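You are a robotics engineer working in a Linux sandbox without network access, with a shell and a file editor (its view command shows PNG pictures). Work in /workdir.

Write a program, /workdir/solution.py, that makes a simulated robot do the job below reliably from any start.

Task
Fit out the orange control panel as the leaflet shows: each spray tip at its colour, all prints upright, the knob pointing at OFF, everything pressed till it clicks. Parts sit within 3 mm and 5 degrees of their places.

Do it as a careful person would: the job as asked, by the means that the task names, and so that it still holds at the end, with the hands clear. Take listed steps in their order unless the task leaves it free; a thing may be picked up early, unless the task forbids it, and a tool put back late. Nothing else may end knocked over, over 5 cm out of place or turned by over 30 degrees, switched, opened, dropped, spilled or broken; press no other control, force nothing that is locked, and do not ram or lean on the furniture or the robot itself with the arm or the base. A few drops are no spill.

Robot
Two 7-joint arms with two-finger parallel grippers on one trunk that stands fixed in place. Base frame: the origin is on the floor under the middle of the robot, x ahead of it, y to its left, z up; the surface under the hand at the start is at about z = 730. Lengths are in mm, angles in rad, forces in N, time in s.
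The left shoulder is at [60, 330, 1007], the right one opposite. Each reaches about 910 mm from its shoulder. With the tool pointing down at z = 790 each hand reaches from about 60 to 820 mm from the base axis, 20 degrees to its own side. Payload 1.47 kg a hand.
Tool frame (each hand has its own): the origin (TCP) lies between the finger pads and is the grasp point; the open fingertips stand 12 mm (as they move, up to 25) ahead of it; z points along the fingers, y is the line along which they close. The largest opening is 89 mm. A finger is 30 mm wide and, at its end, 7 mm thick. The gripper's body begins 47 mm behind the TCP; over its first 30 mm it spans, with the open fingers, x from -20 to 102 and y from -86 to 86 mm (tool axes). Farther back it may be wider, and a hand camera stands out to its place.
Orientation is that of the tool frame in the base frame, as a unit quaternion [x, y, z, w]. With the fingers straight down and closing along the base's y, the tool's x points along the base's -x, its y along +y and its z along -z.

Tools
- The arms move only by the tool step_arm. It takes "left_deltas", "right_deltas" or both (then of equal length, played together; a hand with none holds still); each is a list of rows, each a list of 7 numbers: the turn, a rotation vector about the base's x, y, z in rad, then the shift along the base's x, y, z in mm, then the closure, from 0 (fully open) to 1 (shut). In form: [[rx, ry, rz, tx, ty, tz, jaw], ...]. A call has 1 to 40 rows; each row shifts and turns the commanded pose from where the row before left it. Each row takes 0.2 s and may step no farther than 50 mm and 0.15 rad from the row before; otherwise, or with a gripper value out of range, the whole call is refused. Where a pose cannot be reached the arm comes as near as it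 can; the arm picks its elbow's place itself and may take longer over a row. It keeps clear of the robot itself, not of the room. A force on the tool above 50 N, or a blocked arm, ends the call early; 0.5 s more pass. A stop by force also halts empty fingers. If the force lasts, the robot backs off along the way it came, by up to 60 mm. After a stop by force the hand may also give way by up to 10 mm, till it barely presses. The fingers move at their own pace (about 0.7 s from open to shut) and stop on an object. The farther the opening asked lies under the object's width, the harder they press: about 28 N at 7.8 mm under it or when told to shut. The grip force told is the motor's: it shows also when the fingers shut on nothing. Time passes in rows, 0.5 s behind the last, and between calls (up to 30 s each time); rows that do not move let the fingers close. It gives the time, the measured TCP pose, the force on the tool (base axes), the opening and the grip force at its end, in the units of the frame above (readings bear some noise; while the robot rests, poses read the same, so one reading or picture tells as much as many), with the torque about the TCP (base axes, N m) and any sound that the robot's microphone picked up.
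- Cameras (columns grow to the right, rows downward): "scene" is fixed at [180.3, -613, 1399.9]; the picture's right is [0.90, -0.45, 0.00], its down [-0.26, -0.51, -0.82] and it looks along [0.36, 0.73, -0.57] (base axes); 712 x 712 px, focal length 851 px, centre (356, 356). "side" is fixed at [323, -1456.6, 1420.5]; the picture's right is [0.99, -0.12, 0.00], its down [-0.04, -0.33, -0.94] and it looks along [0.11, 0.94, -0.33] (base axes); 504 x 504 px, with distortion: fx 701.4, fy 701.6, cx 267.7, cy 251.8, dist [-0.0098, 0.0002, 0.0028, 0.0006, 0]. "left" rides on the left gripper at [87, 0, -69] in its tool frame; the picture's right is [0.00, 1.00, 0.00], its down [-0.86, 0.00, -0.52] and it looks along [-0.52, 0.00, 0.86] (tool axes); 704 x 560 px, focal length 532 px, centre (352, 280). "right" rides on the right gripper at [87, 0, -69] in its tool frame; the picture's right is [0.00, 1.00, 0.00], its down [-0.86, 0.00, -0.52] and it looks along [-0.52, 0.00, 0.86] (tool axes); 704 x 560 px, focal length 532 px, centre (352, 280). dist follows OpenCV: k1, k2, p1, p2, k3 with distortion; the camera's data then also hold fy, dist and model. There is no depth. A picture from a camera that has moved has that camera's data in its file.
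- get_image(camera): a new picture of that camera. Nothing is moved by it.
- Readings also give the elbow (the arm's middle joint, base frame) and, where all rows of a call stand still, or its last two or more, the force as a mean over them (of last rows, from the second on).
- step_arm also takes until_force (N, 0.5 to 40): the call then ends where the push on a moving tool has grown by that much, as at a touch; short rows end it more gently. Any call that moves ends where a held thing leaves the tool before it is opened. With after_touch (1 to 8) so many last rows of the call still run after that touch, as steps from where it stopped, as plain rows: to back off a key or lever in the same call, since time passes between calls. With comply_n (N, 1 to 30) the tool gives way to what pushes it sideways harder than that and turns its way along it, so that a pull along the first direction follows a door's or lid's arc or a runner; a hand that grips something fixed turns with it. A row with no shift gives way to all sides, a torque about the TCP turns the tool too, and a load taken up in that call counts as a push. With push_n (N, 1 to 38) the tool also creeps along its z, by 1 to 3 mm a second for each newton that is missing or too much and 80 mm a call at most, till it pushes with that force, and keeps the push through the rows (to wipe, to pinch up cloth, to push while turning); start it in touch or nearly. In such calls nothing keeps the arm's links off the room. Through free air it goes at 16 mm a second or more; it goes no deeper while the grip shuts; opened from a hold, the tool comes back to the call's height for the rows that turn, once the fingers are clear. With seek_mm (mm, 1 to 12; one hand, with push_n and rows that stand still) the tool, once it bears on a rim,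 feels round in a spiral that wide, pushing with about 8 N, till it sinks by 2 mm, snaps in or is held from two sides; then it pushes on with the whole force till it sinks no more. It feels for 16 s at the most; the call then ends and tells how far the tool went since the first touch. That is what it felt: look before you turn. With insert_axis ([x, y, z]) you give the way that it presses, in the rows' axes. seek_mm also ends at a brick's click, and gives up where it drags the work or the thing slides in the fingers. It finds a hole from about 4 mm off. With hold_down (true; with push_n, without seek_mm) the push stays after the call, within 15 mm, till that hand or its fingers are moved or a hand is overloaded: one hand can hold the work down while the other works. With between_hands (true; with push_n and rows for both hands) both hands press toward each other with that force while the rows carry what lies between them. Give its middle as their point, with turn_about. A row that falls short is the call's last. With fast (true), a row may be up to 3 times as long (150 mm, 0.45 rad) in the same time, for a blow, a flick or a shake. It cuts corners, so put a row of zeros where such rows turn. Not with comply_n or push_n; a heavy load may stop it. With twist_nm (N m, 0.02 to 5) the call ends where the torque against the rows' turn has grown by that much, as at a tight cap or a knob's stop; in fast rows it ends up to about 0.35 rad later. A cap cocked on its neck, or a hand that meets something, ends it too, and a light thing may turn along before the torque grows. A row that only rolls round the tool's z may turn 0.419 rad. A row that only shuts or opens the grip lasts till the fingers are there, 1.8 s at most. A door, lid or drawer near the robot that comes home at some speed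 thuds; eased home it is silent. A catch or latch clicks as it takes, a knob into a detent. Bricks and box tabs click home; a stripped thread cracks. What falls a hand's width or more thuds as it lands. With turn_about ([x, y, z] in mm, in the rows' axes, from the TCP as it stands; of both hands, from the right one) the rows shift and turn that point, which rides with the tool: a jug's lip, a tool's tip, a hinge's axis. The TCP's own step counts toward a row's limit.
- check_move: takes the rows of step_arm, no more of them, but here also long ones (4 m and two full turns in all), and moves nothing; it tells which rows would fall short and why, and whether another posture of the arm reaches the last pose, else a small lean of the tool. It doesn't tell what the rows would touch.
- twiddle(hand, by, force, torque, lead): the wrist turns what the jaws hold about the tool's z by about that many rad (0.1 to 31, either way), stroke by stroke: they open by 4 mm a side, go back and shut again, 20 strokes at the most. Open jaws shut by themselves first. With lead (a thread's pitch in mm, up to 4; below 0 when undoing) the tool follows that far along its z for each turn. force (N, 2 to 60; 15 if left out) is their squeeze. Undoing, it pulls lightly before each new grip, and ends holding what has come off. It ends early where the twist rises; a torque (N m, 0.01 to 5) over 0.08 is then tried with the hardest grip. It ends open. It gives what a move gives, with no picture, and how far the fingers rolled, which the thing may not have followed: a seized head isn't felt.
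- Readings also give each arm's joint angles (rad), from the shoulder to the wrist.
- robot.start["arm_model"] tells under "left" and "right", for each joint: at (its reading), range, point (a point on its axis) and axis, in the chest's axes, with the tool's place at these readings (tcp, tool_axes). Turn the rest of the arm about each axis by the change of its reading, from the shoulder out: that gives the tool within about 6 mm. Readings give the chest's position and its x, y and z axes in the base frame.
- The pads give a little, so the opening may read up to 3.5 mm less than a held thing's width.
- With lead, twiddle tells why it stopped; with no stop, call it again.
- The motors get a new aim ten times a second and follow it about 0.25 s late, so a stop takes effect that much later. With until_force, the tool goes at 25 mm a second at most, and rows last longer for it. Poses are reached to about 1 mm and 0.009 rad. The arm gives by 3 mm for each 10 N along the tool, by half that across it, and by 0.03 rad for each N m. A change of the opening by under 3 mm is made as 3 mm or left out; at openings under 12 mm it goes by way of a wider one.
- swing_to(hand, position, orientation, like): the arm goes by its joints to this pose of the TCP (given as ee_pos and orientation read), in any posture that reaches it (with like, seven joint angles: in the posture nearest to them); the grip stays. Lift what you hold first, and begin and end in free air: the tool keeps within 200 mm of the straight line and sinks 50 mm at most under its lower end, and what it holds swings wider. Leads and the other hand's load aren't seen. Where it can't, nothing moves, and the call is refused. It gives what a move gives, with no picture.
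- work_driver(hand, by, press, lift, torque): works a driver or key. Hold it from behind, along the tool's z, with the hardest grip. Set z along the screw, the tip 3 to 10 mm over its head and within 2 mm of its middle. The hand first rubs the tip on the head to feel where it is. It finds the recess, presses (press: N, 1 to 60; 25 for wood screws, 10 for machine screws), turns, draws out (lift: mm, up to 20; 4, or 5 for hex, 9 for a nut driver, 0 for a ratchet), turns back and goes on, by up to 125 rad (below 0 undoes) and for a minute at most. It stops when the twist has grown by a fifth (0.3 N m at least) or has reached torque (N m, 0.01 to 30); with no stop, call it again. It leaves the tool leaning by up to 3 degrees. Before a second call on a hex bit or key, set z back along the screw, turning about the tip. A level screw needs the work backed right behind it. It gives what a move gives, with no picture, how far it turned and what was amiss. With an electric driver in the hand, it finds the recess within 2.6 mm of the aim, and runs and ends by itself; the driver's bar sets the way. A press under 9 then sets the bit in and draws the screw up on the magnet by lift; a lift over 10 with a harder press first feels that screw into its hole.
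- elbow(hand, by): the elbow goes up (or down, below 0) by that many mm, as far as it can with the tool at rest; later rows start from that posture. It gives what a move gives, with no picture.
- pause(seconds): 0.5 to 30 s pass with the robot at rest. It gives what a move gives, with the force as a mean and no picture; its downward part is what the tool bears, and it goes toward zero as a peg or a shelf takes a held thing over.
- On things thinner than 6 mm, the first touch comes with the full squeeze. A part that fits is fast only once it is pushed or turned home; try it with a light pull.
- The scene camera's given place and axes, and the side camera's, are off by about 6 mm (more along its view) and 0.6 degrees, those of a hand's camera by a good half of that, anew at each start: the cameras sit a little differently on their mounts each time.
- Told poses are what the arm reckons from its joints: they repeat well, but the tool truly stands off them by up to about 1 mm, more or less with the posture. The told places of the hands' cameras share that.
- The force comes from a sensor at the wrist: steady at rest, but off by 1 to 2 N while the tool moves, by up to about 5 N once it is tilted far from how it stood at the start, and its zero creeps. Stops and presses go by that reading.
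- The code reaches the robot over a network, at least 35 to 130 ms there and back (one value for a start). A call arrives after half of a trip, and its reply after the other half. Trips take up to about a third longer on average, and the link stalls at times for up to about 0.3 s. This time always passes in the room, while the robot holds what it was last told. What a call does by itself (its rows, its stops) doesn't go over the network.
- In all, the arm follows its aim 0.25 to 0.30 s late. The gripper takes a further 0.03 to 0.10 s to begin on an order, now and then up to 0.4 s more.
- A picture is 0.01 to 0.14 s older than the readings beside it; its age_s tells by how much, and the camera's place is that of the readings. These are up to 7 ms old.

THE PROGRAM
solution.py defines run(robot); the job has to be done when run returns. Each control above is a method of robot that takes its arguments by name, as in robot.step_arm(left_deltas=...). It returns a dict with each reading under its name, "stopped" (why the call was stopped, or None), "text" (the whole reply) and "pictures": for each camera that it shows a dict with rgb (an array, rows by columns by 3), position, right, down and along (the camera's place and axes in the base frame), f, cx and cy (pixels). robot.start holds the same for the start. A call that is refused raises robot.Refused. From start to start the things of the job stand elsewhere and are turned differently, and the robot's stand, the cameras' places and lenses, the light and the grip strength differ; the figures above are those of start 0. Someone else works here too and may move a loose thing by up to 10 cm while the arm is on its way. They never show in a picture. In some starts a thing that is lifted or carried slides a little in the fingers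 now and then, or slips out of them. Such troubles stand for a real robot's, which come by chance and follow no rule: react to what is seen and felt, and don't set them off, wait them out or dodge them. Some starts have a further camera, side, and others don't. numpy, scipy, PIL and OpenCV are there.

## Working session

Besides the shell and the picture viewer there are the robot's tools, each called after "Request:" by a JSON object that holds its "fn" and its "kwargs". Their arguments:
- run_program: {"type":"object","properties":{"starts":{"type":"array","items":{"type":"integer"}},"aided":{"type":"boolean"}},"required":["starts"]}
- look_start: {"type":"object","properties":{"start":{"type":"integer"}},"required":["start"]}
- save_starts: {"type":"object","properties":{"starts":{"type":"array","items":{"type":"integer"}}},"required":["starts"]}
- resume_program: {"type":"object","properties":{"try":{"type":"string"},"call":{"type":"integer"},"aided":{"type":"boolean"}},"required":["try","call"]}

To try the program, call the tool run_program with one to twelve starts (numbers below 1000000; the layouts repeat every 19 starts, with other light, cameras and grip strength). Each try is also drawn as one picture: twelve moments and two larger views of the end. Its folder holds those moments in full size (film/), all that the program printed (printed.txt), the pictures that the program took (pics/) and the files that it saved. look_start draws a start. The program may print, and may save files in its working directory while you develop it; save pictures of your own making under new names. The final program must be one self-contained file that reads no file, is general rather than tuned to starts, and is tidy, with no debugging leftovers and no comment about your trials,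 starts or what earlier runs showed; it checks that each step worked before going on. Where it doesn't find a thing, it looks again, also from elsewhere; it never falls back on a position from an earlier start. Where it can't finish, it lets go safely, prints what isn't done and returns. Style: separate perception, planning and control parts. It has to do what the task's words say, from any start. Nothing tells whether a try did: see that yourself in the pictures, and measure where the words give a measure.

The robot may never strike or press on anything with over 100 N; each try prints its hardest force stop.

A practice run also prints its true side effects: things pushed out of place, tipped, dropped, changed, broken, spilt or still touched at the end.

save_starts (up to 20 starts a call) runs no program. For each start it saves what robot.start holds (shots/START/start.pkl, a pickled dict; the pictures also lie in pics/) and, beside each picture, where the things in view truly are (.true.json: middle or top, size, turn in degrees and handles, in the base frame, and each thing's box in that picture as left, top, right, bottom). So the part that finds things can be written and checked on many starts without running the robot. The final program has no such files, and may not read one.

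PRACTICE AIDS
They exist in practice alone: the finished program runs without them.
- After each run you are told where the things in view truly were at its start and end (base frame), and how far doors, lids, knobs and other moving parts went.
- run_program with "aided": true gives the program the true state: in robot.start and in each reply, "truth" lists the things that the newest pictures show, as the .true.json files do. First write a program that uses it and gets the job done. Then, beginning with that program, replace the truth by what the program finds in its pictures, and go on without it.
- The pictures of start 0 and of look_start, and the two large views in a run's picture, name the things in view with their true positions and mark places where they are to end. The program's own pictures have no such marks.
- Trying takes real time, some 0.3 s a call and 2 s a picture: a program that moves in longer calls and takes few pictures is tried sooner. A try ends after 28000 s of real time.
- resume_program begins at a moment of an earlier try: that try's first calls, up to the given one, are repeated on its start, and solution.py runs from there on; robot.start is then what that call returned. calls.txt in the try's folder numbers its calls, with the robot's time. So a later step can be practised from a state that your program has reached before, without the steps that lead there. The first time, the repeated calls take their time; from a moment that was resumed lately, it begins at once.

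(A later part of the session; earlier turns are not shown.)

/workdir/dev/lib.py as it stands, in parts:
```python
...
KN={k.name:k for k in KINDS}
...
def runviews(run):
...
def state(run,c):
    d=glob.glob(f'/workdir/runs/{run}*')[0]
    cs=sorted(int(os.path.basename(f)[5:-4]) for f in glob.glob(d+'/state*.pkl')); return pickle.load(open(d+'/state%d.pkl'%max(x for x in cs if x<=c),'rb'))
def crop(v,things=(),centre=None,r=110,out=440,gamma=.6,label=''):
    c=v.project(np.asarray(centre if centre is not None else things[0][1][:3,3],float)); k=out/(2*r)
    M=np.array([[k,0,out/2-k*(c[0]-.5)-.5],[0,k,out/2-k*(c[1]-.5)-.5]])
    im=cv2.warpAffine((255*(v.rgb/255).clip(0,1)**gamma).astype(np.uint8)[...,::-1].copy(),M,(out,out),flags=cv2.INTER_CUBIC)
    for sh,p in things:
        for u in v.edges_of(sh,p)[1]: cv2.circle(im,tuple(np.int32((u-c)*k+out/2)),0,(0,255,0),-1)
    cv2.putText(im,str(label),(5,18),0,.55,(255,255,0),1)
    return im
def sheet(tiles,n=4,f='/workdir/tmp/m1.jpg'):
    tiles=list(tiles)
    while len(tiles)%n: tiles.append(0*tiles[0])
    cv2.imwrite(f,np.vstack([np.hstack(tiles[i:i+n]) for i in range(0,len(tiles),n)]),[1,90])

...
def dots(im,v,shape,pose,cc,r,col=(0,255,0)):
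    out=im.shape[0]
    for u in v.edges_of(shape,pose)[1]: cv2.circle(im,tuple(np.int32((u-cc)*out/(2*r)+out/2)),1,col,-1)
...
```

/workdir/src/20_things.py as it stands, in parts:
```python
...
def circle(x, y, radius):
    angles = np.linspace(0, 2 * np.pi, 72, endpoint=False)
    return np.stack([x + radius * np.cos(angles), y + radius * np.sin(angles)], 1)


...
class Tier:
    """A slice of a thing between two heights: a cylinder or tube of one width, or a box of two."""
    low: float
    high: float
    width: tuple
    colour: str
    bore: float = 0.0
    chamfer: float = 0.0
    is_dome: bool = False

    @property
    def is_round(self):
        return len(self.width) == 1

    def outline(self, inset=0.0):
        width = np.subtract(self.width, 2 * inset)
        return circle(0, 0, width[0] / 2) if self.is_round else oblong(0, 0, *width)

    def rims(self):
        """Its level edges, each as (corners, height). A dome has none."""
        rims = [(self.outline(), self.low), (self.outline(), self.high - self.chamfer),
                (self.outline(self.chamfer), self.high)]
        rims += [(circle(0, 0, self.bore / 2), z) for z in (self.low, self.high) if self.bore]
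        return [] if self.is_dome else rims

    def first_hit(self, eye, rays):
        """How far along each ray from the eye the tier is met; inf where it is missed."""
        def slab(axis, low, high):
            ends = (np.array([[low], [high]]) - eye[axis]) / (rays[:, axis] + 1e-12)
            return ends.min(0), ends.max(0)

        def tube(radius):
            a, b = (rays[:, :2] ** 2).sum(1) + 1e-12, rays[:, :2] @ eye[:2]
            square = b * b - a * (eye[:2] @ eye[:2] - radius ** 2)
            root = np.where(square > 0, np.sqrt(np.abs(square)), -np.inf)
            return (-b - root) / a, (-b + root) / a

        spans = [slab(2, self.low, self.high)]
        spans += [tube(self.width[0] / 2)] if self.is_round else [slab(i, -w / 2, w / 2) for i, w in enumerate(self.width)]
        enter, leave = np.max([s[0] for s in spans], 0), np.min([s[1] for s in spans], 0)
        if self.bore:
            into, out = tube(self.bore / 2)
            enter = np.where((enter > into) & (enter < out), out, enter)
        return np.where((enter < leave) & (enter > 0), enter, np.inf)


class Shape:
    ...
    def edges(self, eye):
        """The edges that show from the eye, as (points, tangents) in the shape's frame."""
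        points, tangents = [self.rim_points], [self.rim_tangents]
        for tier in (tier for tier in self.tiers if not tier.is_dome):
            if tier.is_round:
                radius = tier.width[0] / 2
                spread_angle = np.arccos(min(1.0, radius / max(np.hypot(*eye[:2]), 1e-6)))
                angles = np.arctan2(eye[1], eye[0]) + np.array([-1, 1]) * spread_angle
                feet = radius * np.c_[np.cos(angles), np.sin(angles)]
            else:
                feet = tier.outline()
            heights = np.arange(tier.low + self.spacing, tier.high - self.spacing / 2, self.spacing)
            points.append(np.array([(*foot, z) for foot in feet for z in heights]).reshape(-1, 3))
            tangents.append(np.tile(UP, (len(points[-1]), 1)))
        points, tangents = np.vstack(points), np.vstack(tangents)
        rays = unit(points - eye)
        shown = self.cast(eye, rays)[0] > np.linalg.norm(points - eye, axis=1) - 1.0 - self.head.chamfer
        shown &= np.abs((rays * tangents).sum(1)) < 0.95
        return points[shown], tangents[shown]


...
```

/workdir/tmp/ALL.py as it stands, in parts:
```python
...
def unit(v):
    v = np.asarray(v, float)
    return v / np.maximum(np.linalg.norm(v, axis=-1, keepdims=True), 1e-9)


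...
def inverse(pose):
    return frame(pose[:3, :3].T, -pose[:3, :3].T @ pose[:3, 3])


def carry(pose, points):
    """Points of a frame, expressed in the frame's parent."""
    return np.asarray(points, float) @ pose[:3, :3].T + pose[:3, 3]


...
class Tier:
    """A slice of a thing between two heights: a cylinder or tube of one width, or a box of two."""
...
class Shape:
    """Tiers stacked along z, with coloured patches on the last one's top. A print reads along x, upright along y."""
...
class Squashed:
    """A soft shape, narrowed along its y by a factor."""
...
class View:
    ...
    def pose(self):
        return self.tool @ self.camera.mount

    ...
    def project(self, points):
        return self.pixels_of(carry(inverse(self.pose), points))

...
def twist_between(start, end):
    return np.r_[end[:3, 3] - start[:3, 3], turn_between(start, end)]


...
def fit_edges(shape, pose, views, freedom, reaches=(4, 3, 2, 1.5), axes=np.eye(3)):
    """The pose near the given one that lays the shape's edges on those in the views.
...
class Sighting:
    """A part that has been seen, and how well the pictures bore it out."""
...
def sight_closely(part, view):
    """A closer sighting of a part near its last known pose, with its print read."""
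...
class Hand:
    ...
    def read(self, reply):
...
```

```bash
cd /workdir && cat runs/020_start2/notes.txt | cut -c1-150 | head -220
```

```text
41 slab 0.84 [680.3 98.7 761.1] 84.14
55 fits [(0.84, 1189), (0.88, 946), (0.87, 927), (0.83, 1130)]
55 fits [(0.84, 1189), (0.88, 946), (0.87, 927), (0.83, 1130)]
63 fits [(0.85, 1203), (0.86, 1001)]
63 fits [(0.85, 1203), (0.86, 1001)]
63 stock [('gauge', 0.79, [540.0, 117.0, 743.0]), ('grommet', 0.75, [328.0, 234.0, 737.0]), ('grommet', 0.74, [705.0, 376.0, 737.0]), ('grommet', 0.72
63 == grommet [587.9 311.7 737.2] [('left', 0, (1.3))]
68 seen 0.61 [-0.8 -0.0 -0.1|0.0 -0.1 -0.0]
71 seen 0.49 [-0.1 0.1 -0.2|0.0 0.0 0.0]
82 grip 19.90 26 10.10 [-0.1 -0.0 -0.1] [-0.2 0.2 0.1|0.2 -0.4 -0.1]
86 in hand 0.41 [-0.7 0.1 0.0|0.0 -0.4 0.0] 19.90
86 panel 0.76 [-0.9 0.9 0.0|-0.0 -0.0 -0.3]
89 in hand 0.44 [-0.1 0.0 0.0|-0.0 -0.2 0.0] 19.90
89 panel 0.68 [0.4 -0.4 -0.2|0.0 -0.0 -0.0]
92 in hand 0.49 [-0.2 -0.1 0.2|-0.0 -0.0 0.0] 19.90
92 panel 0.63 [-0.2 -0.1 0.0|-0.0 0.0 0.0]
101 hover [-0.5 0.3 8.1|-0.2 -0.2 0.3]
102 touch [-0.4 0.3 1.2|-0.0 -0.3 0.3] [-0.4 0.2 1.8] False
108 top [0.5 -0.1 1.9|-0.2 -0.1 0.3] [-0.2 0.1 0.1]
109    7 [0.8 -0.5 1.8|-0.2 -0.2 0.3] [-1.7 0.7 5.6]
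110    18 [0.9 -0.5 1.6|-0.5 -0.7 0.3] [-3.9 2.1 15.0]
111 HEARD snap
111    27 [0.7 -0.4 0.8|-0.6 -0.8 0.4] [-5.5 3.2 24.1]
112 == grommet [523.2 366.3 737.1] [('left', 0, (1.5))]
116 seen 0.58 [0.2 -0.0 -0.0|0.2 0.1 0.0]
119 seen 0.44 [-0.1 -0.2 -0.1|-0.1 -0.0 -0.0]
124 grip 19.90 26 10.50 [-0.1 0.1 0.1] [-0.1 0.3 -0.7|0.2 0.1 -0.2]
128 in hand 0.44 [-4.4 -0.1 3.8|-0.0 -4.0 -0.0] 19.90
128 panel 0.66 [-0.1 0.5 -0.0|-0.0 0.0 -0.1]
131 in hand 0.45 [0.0 0.0 -0.0|0.0 0.1 -0.0] 19.90
131 panel 0.63 [-0.2 -0.0 0.1|-0.0 -0.0 -0.0]
134 in hand 0.38 [0.1 -0.0 -0.1|0.0 -0.2 -0.0] 19.90
134 panel 0.60 [-0.1 0.0 0.2|-0.0 -0.0 -0.0]
143 hover [0.3 0.5 8.5|-0.2 -0.2 0.1]
144 touch [0.2 0.0 2.3|-0.2 -0.2 0.1] [0.0 0.0 0.2] True
155 top [1.2 -0.3 8.3|-0.0 -0.1 0.0] [-0.2 0.3 -0.3]
156    7 [1.4 -0.4 1.6|-0.0 -0.2 0.0] [0.0 -0.0 1.0]
157    18 [1.5 -0.4 1.3|-0.3 -0.3 0.0] [-2.4 1.3 13.0]
158 HEARD snap
158    27 [1.1 -0.1 0.4|-0.4 -0.5 0.0] [-4.8 2.6 24.1]
159 == grommet [327.7 234.2 736.6] [('left', 12, (1.5))]
163 seen 0.60 [-0.2 -0.0 -0.0|-0.1 -0.1 -0.0]
166 seen 0.53 [0.1 -0.2 -0.1|-0.1 -0.0 -0.0]
176 grip 19.50 26 10.80 [-0.1 -0.0 2.2] [-0.0 -0.3 0.2|-0.2 -0.4 0.2]
180 in hand 0.54 [-2.9 -0.2 2.5|-0.3 -2.7 -0.2] 19.50
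180 panel 0.81 [-0.5 0.2 -0.4|-0.0 -0.0 -0.0]
183 in hand 0.52 [0.2 -0.0 -0.1|0.0 -0.2 -0.0] 19.50
183 panel 0.72 [0.1 -0.0 0.2|0.0 0.0 -0.0]
186 in hand 0.42 [0.2 0.0 -0.2|0.0 0.2 -0.0] 19.50
186 panel 0.73 [0.0 -0.0 0.1|0.0 0.0 0.1]
195 hover [-0.0 -1.0 8.8|0.1 0.2 -0.1]
196 touch [0.3 -1.2 1.8|-0.3 -0.2 -0.2] [0.2 -0.6 2.9] False
202 top [0.2 -0.3 1.7|-0.2 -0.1 -0.4] [-0.2 0.2 0.7]
203    7 [0.4 -0.4 1.6|-0.3 -0.2 -0.6] [-1.8 0.4 5.6]
204    18 [0.5 -0.5 1.4|-0.4 -0.7 -0.6] [-4.7 1.6 15.2]
205 HEARD snap
205    27 [0.6 -0.6 0.5|-0.2 -0.8 -0.4] [-7.4 2.6 25.1]
206 == grommet [704.8 375.7 737.0] [('left', 0, (1.5))]
210 seen 0.67 [-0.6 0.4 -0.1|0.1 -0.1 0.0]
213 seen 0.51 [-0.1 -0.3 -0.2|0.0 0.0 0.0]
222 grip 19.90 26 10.40 [0.1 -0.1 0.0] [0.1 0.3 -0.1|-0.1 -0.1 0.1]
226 in hand 0.47 [-0.7 0.1 -0.1|-0.0 -0.4 -0.1] 19.90
226 panel 0.80 [0.4 -0.8 -0.3|-0.0 0.0 -0.0]
229 in hand 0.49 [-0.1 -0.0 0.0|-0.0 -0.2 -0.1] 19.90
229 panel 0.65 [-0.1 -0.3 0.2|-0.0 -0.0 0.0]
232 in hand 0.47 [-0.1 -0.2 0.0|-0.1 -0.1 -0.2] 19.90
232 panel 0.65 [0.3 0.2 0.2|0.0 -0.0 0.1]
241 hover [0.2 -0.9 8.5|-0.1 -0.1 -0.0]
242 touch [0.3 -0.4 4.6|-0.1 -0.1 -0.0] [0.5 0.4 0.3] True
243 push [0.8 -0.3 4.2|-0.2 -0.4 0.1] [-0.1 0.7 0.3]
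249 top [0.7 -0.0 1.7|0.2 -0.2 0.0] [0.0 0.1 0.6]
250    7 [0.9 -0.1 1.6|0.2 -0.4 0.1] [-1.5 0.9 5.7]
251    18 [1.0 -0.2 1.4|0.0 -0.8 0.0] [-4.0 1.6 15.4]
252 HEARD snap
252    27 [0.5 0.1 0.3|-0.2 -1.1 0.1] [-7.0 2.4 25.1]
253 == grommet [792.9 430.0 736.9] [('left', 24, (1.9))]
258 seen 0.57 [-1.8 -0.9 0.0|-0.0 -0.0 0.0]
261 seen 0.58 [1.2 0.6 -0.1|-0.0 0.1 -0.0]
272 grip 19.50 26 10.80 [-0.6 -0.2 0.8] [-0.4 0.1 -0.2|0.3 -0.3 -0.2]
277 in hand 0.52 [0.1 -0.2 0.2|0.0 -1.1 0.0] 19.50
277 panel 0.69 [0.1 0.3 0.0|0.0 0.0 -0.2]
280 in hand 0.55 [-0.3 0.2 0.0|-0.0 -0.9 0.1] 19.50
280 panel 0.70 [0.2 -0.1 0.1|0.1 -0.0 0.1]
283 in hand 0.48 [-0.4 -0.1 0.3|-0.0 0.3 0.0] 26.10
283 panel 0.63 [-0.8 0.2 -0.1|-0.0 0.0 -0.3]
291 hover [-0.1 0.1 8.9|-0.1 -0.1 0.2]
292 touch [0.3 -0.2 4.3|-0.1 -0.1 0.2] [-0.9 -0.1 1.5] True
293 push [-0.0 -0.1 1.6|-0.2 -0.1 0.1] [-1.8 -0.3 8.0]
299 top [0.8 -0.1 1.7|0.0 0.5 -0.1] [-0.3 0.1 0.7]
300    7 [1.1 -0.2 1.6|0.0 0.1 -0.1] [-1.4 0.5 5.6]
301    18 [1.0 -0.2 1.4|0.0 -0.2 -0.1] [-4.3 1.2 15.5]
302 HEARD snap
302    27 [0.7 0.1 0.2|-0.1 -0.4 -0.1] [-6.8 1.5 25.0]
303 == meter [424.0 -47.3 747.1] [('left', 12, (1.3))]
307 seen 0.67 [-0.2 -0.3 -0.1|0.5 0.1 -1.1]
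310 seen 0.53 [-0.5 0.3 -0.5|-0.5 0.1 0.3]
315 grip 46.00 45.80 27.10 [-0.2 0.3 -0.0] [-0.1 -0.0 0.3|-0.1 -0.3 0.3]
319 in hand 0.59 [0.5 -0.1 -0.4|-0.1 -0.7 0.3] 46.00
319 panel 0.79 [1.1 0.2 0.3|0.0 -0.0 0.3]
322 in hand 0.56 [0.2 0.0 -0.1|-0.0 0.5 0.1] 46.00
322 panel 0.72 [-0.1 0.2 0.1|0.0 -0.0 0.0]
325 in hand 0.53 [0.1 0.0 -0.1|0.0 0.1 -0.0] 46.00
325 panel 0.71 [0.3 0.2 0.1|0.0 0.0 -0.1]
334 hover [1.3 0.1 17.7|0.2 0.3 -0.3]
335 touch [0.9 -0.1 14.9|0.3 0.4 -0.2] [-0.6 0.1 0.1] True
336 seek [2.2 -3.5 5.7|0.0 -0.2 -0.8] [-0.5 -0.1 7.5] None
344 top [0.5 -0.3 0.8|-0.2 0.2 0.0] [0.0 0.0 0.8]
345    7 [0.8 -0.4 0.7|-0.3 0.2 0.0] [-1.8 0.3 5.2]
346    18 [0.8 -0.4 0.3|-0.3 -0.4 0.0] [-3.5 1.4 13.7]
347 HEARD snap
347    27 [0.2 -0.1 -0.3|-0.4 -0.6 0.0] [-5.8 2.4 23.3]
348 == gauge [540.1 117.5 745.7] [('right', 12, (1.2))]
353 seen 0.65 [0.5 0.5 -0.5|-1.3 -0.7 -99.6]
354 == gauge [540.5 118.0 745.2] [('left', 12, (1.3))]
359 seen 0.80 [-0.8 -0.6 0.1|-0.0 0.1 -0.5]
362 seen 0.42 [0.3 -0.3 -0.2|0.3 -0.3 0.3]
372 grip 49.50 48.80 27.70 [-0.4 0.1 0.9] [-0.1 0.3 0.7|-0.0 0.2 -0.3]
376 in hand 0.43 [-0.1 -0.1 -0.6|0.0 -0.3 -0.1] 49.50
376 panel 0.68 [0.1 -4.3 -0.1|0.0 -0.0 -0.4]
379 in hand 0.45 [0.2 -0.0 -0.2|0.0 0.1 0.0] 49.50
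379 panel 0.75 [-0.2 -0.2 -0.1|-0.0 -0.0 0.0]
382 in hand 0.46 [0.0 -0.0 -0.1|0.0 -0.1 0.0] 49.50
382 panel 0.74 [-0.0 0.0 0.1|-0.0 0.0 -0.0]
385 hover [-0.0 0.2 17.6|0.1 -0.1 -0.1]
386 touch [-0.0 -0.0 5.6|0.1 -0.1 -0.1] [0.2 0.1 0.0] True
387 push [0.6 -0.1 5.5|-0.0 -0.0 -0.1] [0.4 0.1 0.2]
395 top [0.6 0.0 1.3|0.1 -0.3 0.0] [-0.1 0.0 0.6]
396    7 [1.0 -0.3 1.2|0.0 -0.5 0.0] [-0.8 0.6 4.6]
397    18 [0.9 -0.2 1.0|-0.1 -1.0 0.1] [-2.5 1.8 13.2]
398 HEARD snap
398    27 [0.3 0.0 -0.1|-0.4 -1.3 0.0] [-3.8 2.6 22.2]
399 == rocker [448.3 164.4 746.4] [('left', 0, (1.3))]
403 seen 0.53 [0.0 0.5 -0.2|-0.9 -0.3 179.6]
404 == rocker [448.3 164.9 746.2] [('left', 0, (1.3))]
408 seen 0.55 [0.5 -0.0 -0.0|0.8 -0.2 -0.2]
411 seen 0.57 [0.2 -0.3 -0.3|-0.8 0.0 0.4]
417 grip 32.40 31.80 26.80 [-0.0 0.2 -0.2] [0.7 -0.1 -0.0|-0.1 0.1 0.0]
421 in hand 0.67 [-2.4 -0.2 0.6|-0.1 -0.9 0.2] 32.40
421 panel 0.81 [-0.7 0.0 -0.3|-0.0 -0.0 -0.1]
424 in hand 0.64 [0.1 -0.0 0.0|-0.0 0.4 0.1] 32.40
424 panel 0.74 [0.3 -0.1 -0.1|0.0 0.1 -0.1]
427 in hand 0.61 [0.3 -0.0 -0.2|-0.0 0.4 -0.0] 32.40
427 panel 0.68 [-0.2 0.1 0.1|0.0 0.0 0.0]
431 hover [0.1 0.3 17.4|-0.2 -0.0 -0.1]
432 touch [0.2 0.4 13.1|0.0 0.0 -0.1] [-0.3 0.8 -0.1] True
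433 push [0.6 0.3 13.1|-0.1 -0.0 -0.1] [0.2 0.7 -0.2]
439 top [-0.1 -0.0 1.4|0.3 0.2 -0.3] [0.0 0.4 0.5]
440    7 [1.1 -0.3 0.9|0.1 0.0 -0.4] [-2.3 1.0 5.3]
441    18 [1.1 -0.3 0.4|0.1 -0.5 -0.4] [-3.8 1.4 13.6]
442 HEARD snap
442    27 [1.7 -0.2 -0.6|0.0 -0.9 -0.3] [-4.6 1.8 24.4]
443 STOPPED stopped in row 2 (left hand): the held thing left the tool; the commanded pose is now the measured one
443 == indicator [545.6 218.4 741.0] [('left', 90, (1.2)), ('right', -35, (2.0)), ('left', 0, (1.3))]
447 seen 0.56 [-0.4 -0.4 -0.0|-0.0 -0.1 2.3]
450 seen 0.45 [-0.1 0.3 -0.0|-0.0 -0.2 -0.7]
459 grip 21.80 22 25.30 [-0.1 0.3 -0.1] [0.0 0.6 0.3|-0.1 0.1 -0.1]
463 in hand 0.57 [0.1 -0.1 0.2|-0.0 0.4 -0.1] 21.80
465 down [0.4 -0.3 -0.3|0.2 -0.0 0.2] True
467 == indicator [410.4 69.8 741.0] [('right', -35, (2.0)), ('left', 0, (1.3))]
472 seen 0.54 [-0.1 10.6 0.0|0.0 0.3 0.1]
473 == indicator [410.3 80.4 741.0] [('right', -35, (2.0)), ('left', 0, (1.3))]
477 seen 0.55 [-0.2 0.1 -0.0|0.0 0.2 0.3]
480 seen 0.60 [-0.0 0.5 0.0|-0.0 0.3 0.2]
485 grip 21.40 22 24.20 [0.5 -0.4 1.5] [0.3 -0.1 0.2|0.1 -0.1 -0.1]
490 in hand 0.63 [0.3 -0.4 0.2|-0.1 -0.8 0.1] 21.40
492 down [-0.3 -0.4 0.3|-0.2 -0.4 -0.1] True
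494 == indicator [409.7 69.6 742.0] [('left', 0, (1.3))]
499 seen 0.72 [-0.6 0.9 0.0|0.0 0.0 0.0]
502 seen 0.73 [-0.2 -0.4 -0.0|-0.1 -0.3 -0.0]
509 grip 21.80 22 25.80 [-0.1 0.2 -0.1] [0.1 -0.0 -0.3|-0.2 0.1 -0.0]
513 in hand 0.57 [-0.6 -0.0 0.1|0.0 -1.8 0.0] 21.80
513 panel 0.74 [2.4 -0.7 -0.3|-0.1 -0.0 -0.5]
516 in hand 0.58 [-0.1 -0.0 0.1|0.0 -0.2 -0.0] 21.80
516 panel 0.67 [-0.3 0.3 0.4|0.1 0.0 -0.1]
519 in hand 0.59 [0.1 -0.1 -0.0|0.0 0.1 0.0] 21.80
519 panel 0.59 [0.2 -0.2 -0.1|0.0 0.0 0.1]
528 hover [0.4 -0.1 14.2|0.1 -0.1 0.3]
529 touch [0.9 0.3 9.4|0.0 0.0 0.3] [-0.2 0.3 -0.4] True
530 push [0.8 -0.4 1.6|0.2 -0.2 0.3] [-3.1 1.1 6.7]
541 top [-0.2 0.3 1.3|-0.1 -0.0 0.0] [-0.1 0.2 0.0]
542    7 [0.8 0.1 0.8|0.1 -0.3 0.2] [-1.9 1.5 5.3]
543 HEARD snap
543    18 [0.2 0.4 -0.2|-0.0 -0.8 0.1] [-3.8 1.8 14.0]
544 == knob [487.7 35.8 730.5] [('left', 0, (1.1))]
548 seen 0.50 [-0.8 -0.1 -0.0|-0.0 -0.1 -6.4]
551 seen 0.32 [0.3 0.0 -0.1|0.2 -0.2 0.2]
561 grip 31.60 31.30 26.10 [-0.1 0.2 0.1] [0.1 -0.1 0.3|0.4 0.1 0.1]
565 in hand 0.64 [-0.5 -0.1 0.6|-0.0 0.6 -0.8] 31.60
565 panel 0.78 [0.3 -0.7 -0.3|-0.1 0.0 -0.1]
568 in hand 0.68 [-0.2 -0.0 0.2|-0.0 -0.2 0.4] 31.60
568 panel 0.68 [0.1 -0.1 0.0|-0.0 -0.0 0.0]
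571 in hand 0.64 [0.1 -0.0 -0.0|-0.0 -0.1 0.1] 31.60
571 panel 0.58 [0.3 0.1 0.1|0.0 0.0 0.0]
580 hover [-0.1 -0.6 13.8|0.2 -0.3 -0.1]
581 touch [0.2 0.4 1.1|-0.1 0.2 -0.1] [0.2 0.1 0.3] True
592 top [0.6 -0.2 1.7|0.2 -0.0 0.1] [0.0 0.3 0.5]
593    7 [0.9 -0.3 1.5|0.1 -0.3 0.1] [-1.2 0.5 5.2]
594    18 [0.9 -0.2 1.2|0.0 -0.8 0.1] [-3.4 0.9 13.9]
595 HEARD snap
595    27 [0.4 0.1 0.4|-0.3 -1.1 0.1] [-4.9 1.6 22.9]
596 == white tip [591.9 -85.8 751.5] [('left', 0, (1.1))]
600 seen 0.59 [-0.6 1.1 0.1|-0.1 0.3 0.0]
603 seen 0.38 [-0.4 -0.1 0.1|-0.1 0.4 0.0]
613 grip 21.40 21.90 25.30 [0.0 0.1 0.2] [-0.1 -0.0 0.1|0.2 -0.0 0.2]
617 in hand 0.61 [-0.4 -0.0 0.3|-0.1 -0.5 -0.0] 21.40
617 panel 0.65 [-0.2 0.3 -0.2|-0.0 0.0 -0.0]
620 in hand 0.61 [-0.0 -0.0 0.1|-0.1 0.2 -0.0] 21.40
620 panel 0.56 [0.2 0.2 0.6|-0.0 -0.0 0.1]
623 in hand 0.59 [0.2 -0.0 -0.1|0.0 0.1 0.0] 21.40
623 panel 0.51 [-0.2 -0.2 0.2|-0.0 -0.0 -0.0]
632 hover [-0.1 -0.2 18.9|-0.2 0.0 0.2]
633 touch [-0.0 0.0 14.4|-0.0 0.0 0.2] [0.2 0.0 -0.1] True
634 push [0.2 -0.4 5.0|0.0 0.1 0.2] [1.0 -0.6 1.0]
640 top [0.6 0.2 4.9|-0.1 0.3 0.1] [0.0 0.5 0.6]
641    7 [1.4 0.4 4.7|-0.1 0.0 0.2] [-1.4 1.2 5.8]
642 HEARD snap
642    18 [0.2 0.2 -0.5|-0.1 -0.2 0.2] [-2.4 1.5 11.7]
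643 == black tip [635.2 -84.8 751.7] [('left', 12, (1.2))]
647 seen 0.46 [-0.0 0.1 0.0|-0.1 0.4 -0.0]
650 seen 0.61 [-0.2 0.0 -0.1|0.2 0.1 -0.0]
```

```bash
cd /workdir && cat > tmp/e1.py <<'E'
exec(open('dev/lib.py').read())
T=[]
for run,cs in (('020_start2',(119,128,166,180,277)),('020_start4',(272,)),('020_start2',(362,376,450))):
    get=runviews(run)
    for c in cs:
        v=get(c); L=get.loads[c]
        if L: cen=carry(v.tool,L.pose[:3,3])
        else:
            S=state(run,c); cen=min((p[:3,3] for n,p,s in S['loose']),key=lambda p:np.linalg.norm(p[:2]-v.tool[:2,3]))
        T.append(crop(v,[],cen,r=130 if c in(362,376) else 80,out=500,gamma=.45,label=c))
sheet(T,3)
E
python3 tmp/e1.py
```

```text
(no output)
```

View /workdir/tmp/m1.jpg

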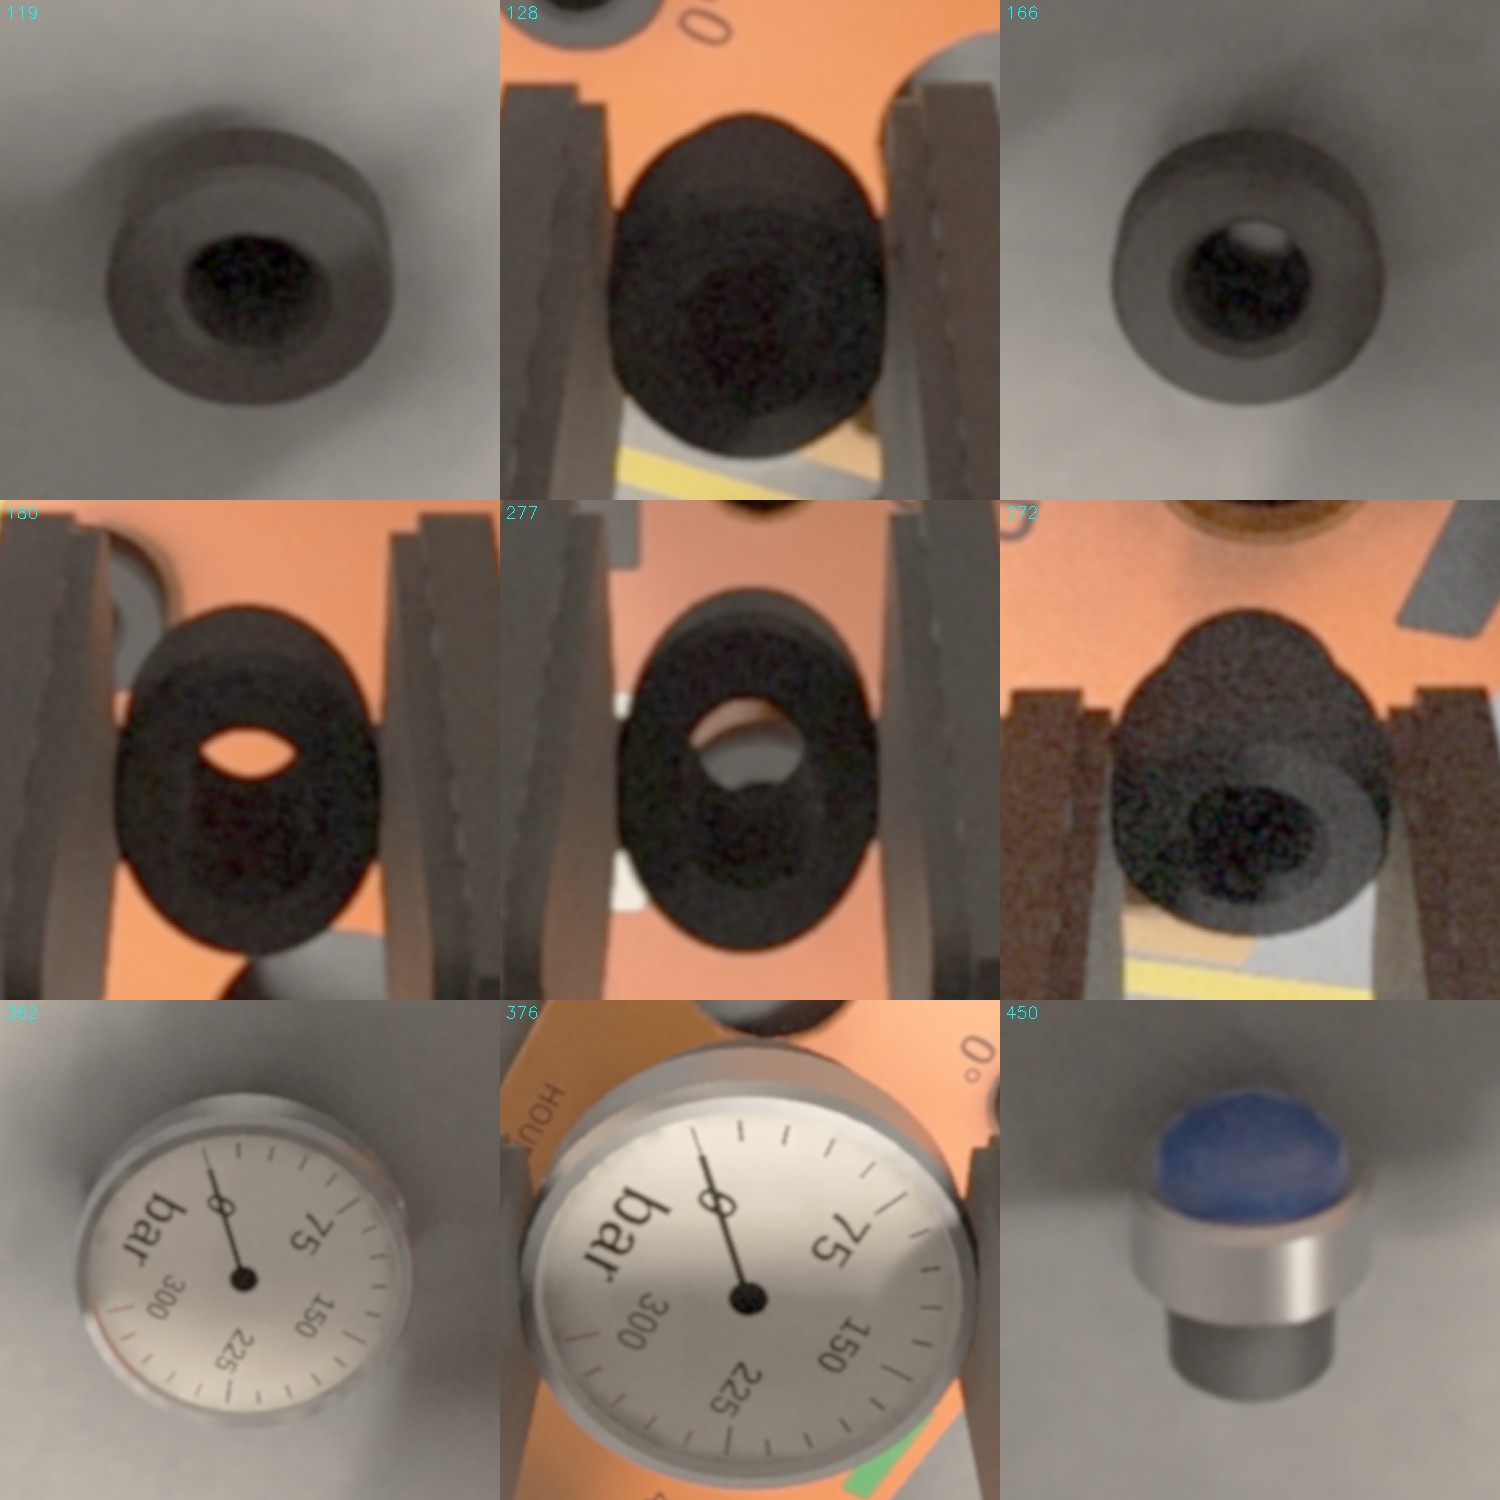

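```bash
cd /workdir && cat > dev/fitdim.py <<'E'
exec(open('dev/lib.py').read())
RUNS=['020_start1','020_start2','020_start3','020_start4']
def cases_of(name,runs=RUNS):
    """('hand'|'table', run, call, view, prior pose, up)"""
    out=[]
    for run in runs:
        get=runviews(run); lines=[l.split() for l in open(get.dir+'/notes.txt')]
        cur=None; first=False
        for l in lines:
            c=int(l[0]) if l[0].isdigit() else None
            if l[1]=='==': cur=' '.join(l[2:4]) if l[3]=='tip' else l[2]; pos=np.array([float(x.strip('[]')) for x in l[(4 if l[3]=='tip' else 3):][:3]]); c0=c
            if cur!=name: continue
            if l[1]=='seen' and float(l[2])>.3:
                S=state(run,c0); p=min((p for n,p,s in S['loose']),key=lambda p:np.linalg.norm(p[:3,3]-pos))
                v=get(c); s=sight_closely(Sighting(KN[name],p,1),v); out.append(('table',run,c,v,s.pose,None))
            if l[1]=='grip': first=True
            if l[1]=='in' and first:
                first=False; v=get(c); L=get.loads[c]; out.append(('hand',run,c,v,v.tool@L.pose,L.up))
    return out
def axes_of(v,up):
    closing=v.tool[:3,1]; aside=unit(np.cross(closing,v.tool[:3,:3]@up)); return np.stack([aside,closing,np.cross(aside,closing)],1)
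def optimise(p,total,steps=(.8,.4,.2),scale={},ok=lambda q:True):
    best=total(p); print('%.3f'%best)
    for step in steps:
        for k in p:
            for sgn in (1,-1):
                while True:
                    q=dict(p); q[k]+=sgn*step*scale.get(k,1)
                    if not ok(q): break
                    t=total(q)
                    if t>best+.001: p,best=q,t
                    else: break
        print('%.3f'%best,{k:round(v,2) for k,v in p.items()},flush=True)
    return p
E
cat > tmp/e2.py <<'E'
exec(open('dev/fitdim.py').read())
C=cases_of('grommet'); print(len(C))
C=[c for c in C if c[0]=='hand']+[c for c in C if c[0]=='table'][1::3]
def mk(p):
    return Shape([Tier(-p['L'],0,(p['d'],),'black',p['b']),Tier(0,p['H'],(p['D'],),'black',p['b'],p['ch'])])
def shape_for(p,sh,kind,v):
    if kind=='table': return sh
    f=min(1,(v.opening+p['e'])/26); s=Squashed(sh,f); s.scale=np.array([1+p['bx']*(1-f),f,1+p['bz']*(1-f)]); return s
def fits(p):
    sh=mk(p); out=[]
    for kind,run,c,v,pose,up in C:
        s=shape_for(p,sh,kind,v)
        if kind=='hand': out.append(fit_edges(s,pose,[v],(1.5,.3,.4,.005,.01,.01),(6,4,2,1.5),axes_of(v,up)))
        else:
            q=pose.copy(); q[2,3]=730+p['L']; out.append(fit_edges(s,q,[v],(3,3,.3,.004,.004,.1),(4,2,1.5)))
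    return out
def total(p): return np.mean([f.support for f in fits(p)])
p=dict(L=7,d=18,b=12.1,H=7.6,D=26,ch=0,e=.3,bx=0,bz=0)
p=optimise(p,total,(.8,.4,.2),dict(bx=.1,bz=.1),lambda q:q['ch']>=0)
T=[]; sh=mk(p)
for (kind,run,c,v,pose,up),f in zip(C,fits(p)):
    print(kind,run,c,'%.2f'%f.support,twist_between(inverse(v.tool)@pose,inverse(v.tool)@f.pose)*(1,1,1,57,57,57))
    if kind=='hand' and len(T)<12:
        im=crop(v,[],f.pose[:3,3],r=80,out=400,gamma=.45,label=c); dots(im,v,shape_for(p,sh,kind,v),f.pose,v.project(f.pose[:3,3]),80); T.append(im)
sheet(T,4)
E
time python3 tmp/e2.py
```

```text
60
0.540
0.588 {'L': 5.4, 'd': 18, 'b': 12.1, 'H': 7.6, 'D': 26, 'ch': 0, 'e': -0.5, 'bx': 0, 'bz': 0}
0.599 {'L': 5.8, 'd': 17.6, 'b': 12.5, 'H': 7.6, 'D': 26, 'ch': 0, 'e': -0.5, 'bx': 0, 'bz': 0}
0.614 {'L': 6.0, 'd': 17.6, 'b': 12.3, 'H': 7.4, 'D': 26.2, 'ch': 0, 'e': -0.3, 'bx': 0, 'bz': 0}
hand 020_start1 86 0.59 [-1.07 -0.32  0.09 -0.07 -0.04 -0.16]
hand 020_start1 126 0.56 [-0.44 -0.35  0.28 -0.    0.08  0.05]
hand 020_start1 175 0.53 [-1.04 -0.4  -0.11 -0.02 -0.14 -0.05]
hand 020_start1 226 0.57 [-0.43 -0.31 -0.02  0.14  0.07 -0.33]
hand 020_start1 273 0.56 [-0.61 -0.27 -0.01  0.06  0.23 -0.18]
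hand 020_start2 86 0.53 [-0.75 -0.02 -0.1   0.02 -0.15 -0.04]
hand 020_start2 128 0.48 [-0.89 -0.07  0.21 -0.    0.15 -0.01]
hand 020_start2 180 0.48 [-0.11 -0.09  0.01  0.02  0.15 -0.19]
hand 020_start2 226 0.60 [-0.87 -0.13 -0.04 -0.06 -0.06 -0.2 ]
hand 020_start2 277 0.54 [ 0.09 -0.11  0.17 -0.12 -0.1   0.26]
hand 020_start3 87 0.66 [-0.69 -0.    0.06  0.02 -0.13  0.09]
hand 020_start3 142 0.60 [-0.07  0.12  0.04 -0.   -0.07 -0.04]
hand 020_start3 190 0.55 [-0.22 -0.05 -0.17 -0.   -0.17  0.  ]
hand 020_start3 239 0.55 [-0.34  0.01 -0.09  0.01  0.01 -0.11]
hand 020_start3 282 0.56 [-0.47  0.01 -0.12 -0.03 -0.23 -0.03]
hand 020_start4 85 0.63 [-0.26 -0.05 -0.02 -0.   -0.39 -0.04]
hand 020_start4 128 0.60 [-1.   -0.08 -0.1   0.02 -0.2   0.03]
hand 020_start4 178 0.63 [-0.03 -0.05  0.04 -0.    0.33 -0.14]
hand 020_start4 222 0.48 [ 0.09  0.1   0.01  0.01 -0.    0.02]
hand 020_start4 269 0.58 [-0.43 -0.14 -0.22 -0.06 -0.16 -0.12]
table 020_start1 73 0.80 [-1.09  0.01  1.35 -0.   -0.05 -0.  ]
table 020_start1 158 0.77 [-0.47  0.    0.93  0.    0.02 -0.69]
table 020_start1 214 0.65 [-0.58 -0.01  0.56 -0.02 -0.01  0.01]
table 020_start2 68 0.66 [-0.58 -0.04  1.23 -0.01  0.02  0.22]
table 020_start2 119 0.64 [-0.88  0.    1.08 -0.   -0.02 -0.56]
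table 020_start2 210 0.65 [-0.45 -0.02  1.02 -0.01  0.05 -0.89]
table 020_start2 261 0.63 [-0.65 -0.    0.7   0.22 -0.03 -0.46]
table 020_start3 122 0.68 [-0.5   0.01  0.96 -0.01 -0.    0.16]
table 020_start3 176 0.81 [-0.59  0.02  0.68 -0.02  0.01 -0.84]
table 020_start3 269 0.75 [-0.47  0.03  1.36  0.19  0.02  0.88]
table 020_start4 74 0.65 [-0.86  0.02  0.97 -0.   -0.   -1.11]
table 020_start4 160 0.64 [-0.82  0.01  1.23  0.05 -0.01 -0.28]
table 020_start4 212 0.66 [-0.92  0.07  0.96 -0.14  0.04  0.46]
real	0m26.638s
user	0m25.845s
sys	0m0.794s
```

View /workdir/tmp/m1.jpg

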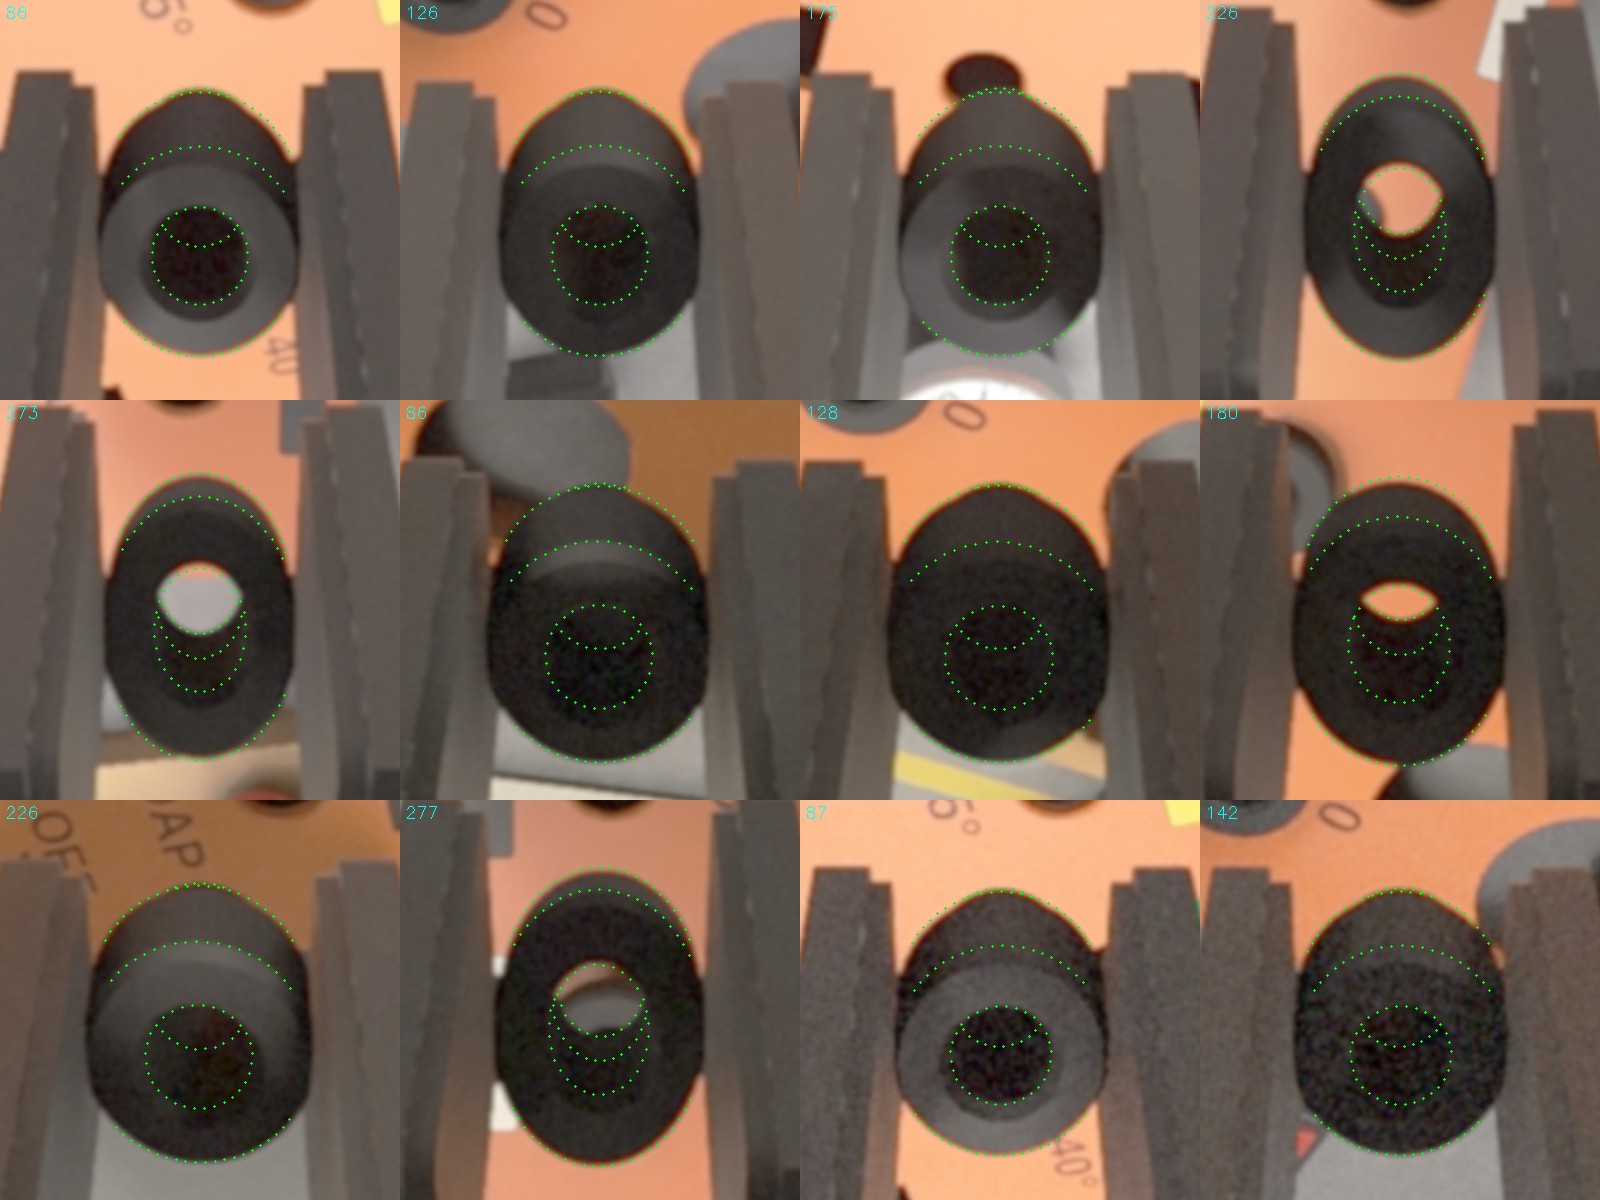

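```bash
cd /workdir && python3 - <<'E'
import re
s=open('src/20_things.py').read()
s=s.replace('''    chamfer: float = 0.0
    is_dome''','''    chamfer: float = 0.0
    countersink: float = 0.0
    is_dome''')
s=s.replace('''        rims += [(circle(0, 0, self.bore / 2), z) for z in (self.low, self.high) if self.bore]
''','''        if self.bore:
            rims += [(circle(0, 0, self.bore / 2), z) for z in (self.low, self.high - self.countersink)]
            rims += [(circle(0, 0, self.bore / 2 + self.countersink), self.high)]
''')
s=s.replace("- 1.0 - self.head.chamfer","- 1.0 - 1.5 * self.head.chamfer")
open('src/20_things.py','w').write(s)
E
sed -i "s/p\['b'\],p\['ch'\])/p['b'],p['ch'],p['cs'])/; s/^p=dict.*/p=dict(L=6,d=17.6,b=12.2,H=8.6,D=26,ch=1.2,cs=1,e=-.2,bx=0,bz=0)/; s/(.8,.4,.2),dict(bx/(.4,.2,.2,.1),dict(bx/" tmp/e2.py; time python3 tmp/e2.py
```

```text
60
0.541
0.573 {'L': 6, 'd': 17.6, 'b': 12.2, 'H': 8.6, 'D': 26, 'ch': 0.8, 'cs': 1.4, 'e': -0.2, 'bx': -0.04, 'bz': 0}
0.577 {'L': 6, 'd': 17.6, 'b': 12.2, 'H': 8.6, 'D': 26, 'ch': 0.8, 'cs': 1.2, 'e': 0.0, 'bx': -0.04, 'bz': 0}
0.580 {'L': 6, 'd': 17.6, 'b': 12.4, 'H': 8.6, 'D': 26, 'ch': 0.8, 'cs': 1.2, 'e': 0.0, 'bx': -0.04, 'bz': 0}
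0.580 {'L': 6, 'd': 17.6, 'b': 12.4, 'H': 8.6, 'D': 26, 'ch': 0.8, 'cs': 1.2, 'e': 0.0, 'bx': -0.04, 'bz': 0}
hand 020_start1 86 0.67 [-1.2  -0.39  0.36 -0.14  0.24 -0.26]
hand 020_start1 126 0.51 [-0.49 -0.35  0.51 -0.01  0.36  0.12]
hand 020_start1 175 0.56 [-1.15 -0.38  0.15  0.    0.24 -0.02]
hand 020_start1 226 0.50 [-0.25 -0.37 -0.17  0.12 -0.13 -0.25]
hand 020_start1 273 0.46 [-0.43 -0.24 -0.09  0.02 -0.03 -0.05]
hand 020_start2 86 0.44 [-0.76 -0.03  0.11  0.01  0.26 -0.06]
hand 020_start2 128 0.43 [-0.87  0.01  0.43  0.01  0.3   0.11]
hand 020_start2 180 0.45 [-0.27 -0.1   0.09  0.04  0.57 -0.16]
hand 020_start2 226 0.53 [-0.8  -0.06  0.02 -0.07  0.15 -0.29]
hand 020_start2 277 0.44 [ 0.2  -0.07  0.07 -0.09 -0.25  0.14]
hand 020_start3 87 0.74 [-0.81  0.01  0.32  0.02  0.32  0.08]
hand 020_start3 142 0.57 [-0.22  0.11  0.37  0.01  0.33  0.01]
hand 020_start3 190 0.59 [-0.3  -0.06  0.06 -0.02  0.38  0.07]
hand 020_start3 239 0.58 [-0.27  0.03 -0.11  0.02  0.2  -0.11]
hand 020_start3 282 0.67 [-0.84  0.05  0.56  0.11 -0.11  0.04]
hand 020_start4 85 0.74 [-0.33 -0.07  0.25 -0.05 -0.25 -0.1 ]
hand 020_start4 128 0.56 [-1.17 -0.09  0.25  0.05  0.35  0.09]
hand 020_start4 178 0.59 [ 0.07 -0.09  0.05 -0.03  0.1  -0.12]
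hand 020_start4 222 0.43 [ 0.3   0.02 -0.03 -0.   -0.24 -0.01]
hand 020_start4 269 0.63 [-0.65 -0.13  0.29 -0.05  0.23 -0.08]
table 020_start1 73 0.64 [-1.07  0.01  1.37 -0.01  0.07 -1.69]
table 020_start1 158 0.65 [-0.45  0.    0.88 -0.    0.01 -0.43]
table 020_start1 214 0.58 [-0.6  -0.02  0.59 -0.36  0.02  0.8 ]
table 020_start2 68 0.62 [-0.56 -0.04  1.21  0.01  0.02 -0.46]
table 020_start2 119 0.55 [-0.78  0.02  1.04 -0.03  0.01  0.41]
table 020_start2 210 0.61 [-0.41 -0.08  1.   -0.02  0.03 -1.03]
table 020_start2 261 0.58 [-0.58 -0.01  0.69  0.34  0.01 -0.72]
table 020_start3 122 0.69 [-0.49  0.02  0.97 -0.    0.02  0.64]
table 020_start3 176 0.67 [-0.45  0.01  0.61 -0.01  0.03  0.18]
table 020_start3 269 0.64 [-0.47  0.05  1.35  0.3   0.03  1.39]
table 020_start4 74 0.60 [-0.7   0.01  0.89  0.    0.02 -0.79]
table 020_start4 160 0.64 [-0.82 -0.    1.23 -0.14  0.02  0.61]
table 020_start4 212 0.57 [-0.84  0.1   0.92  0.04  0.   -0.09]
real	0m31.223s
user	0m30.699s
sys	0m0.744s
```

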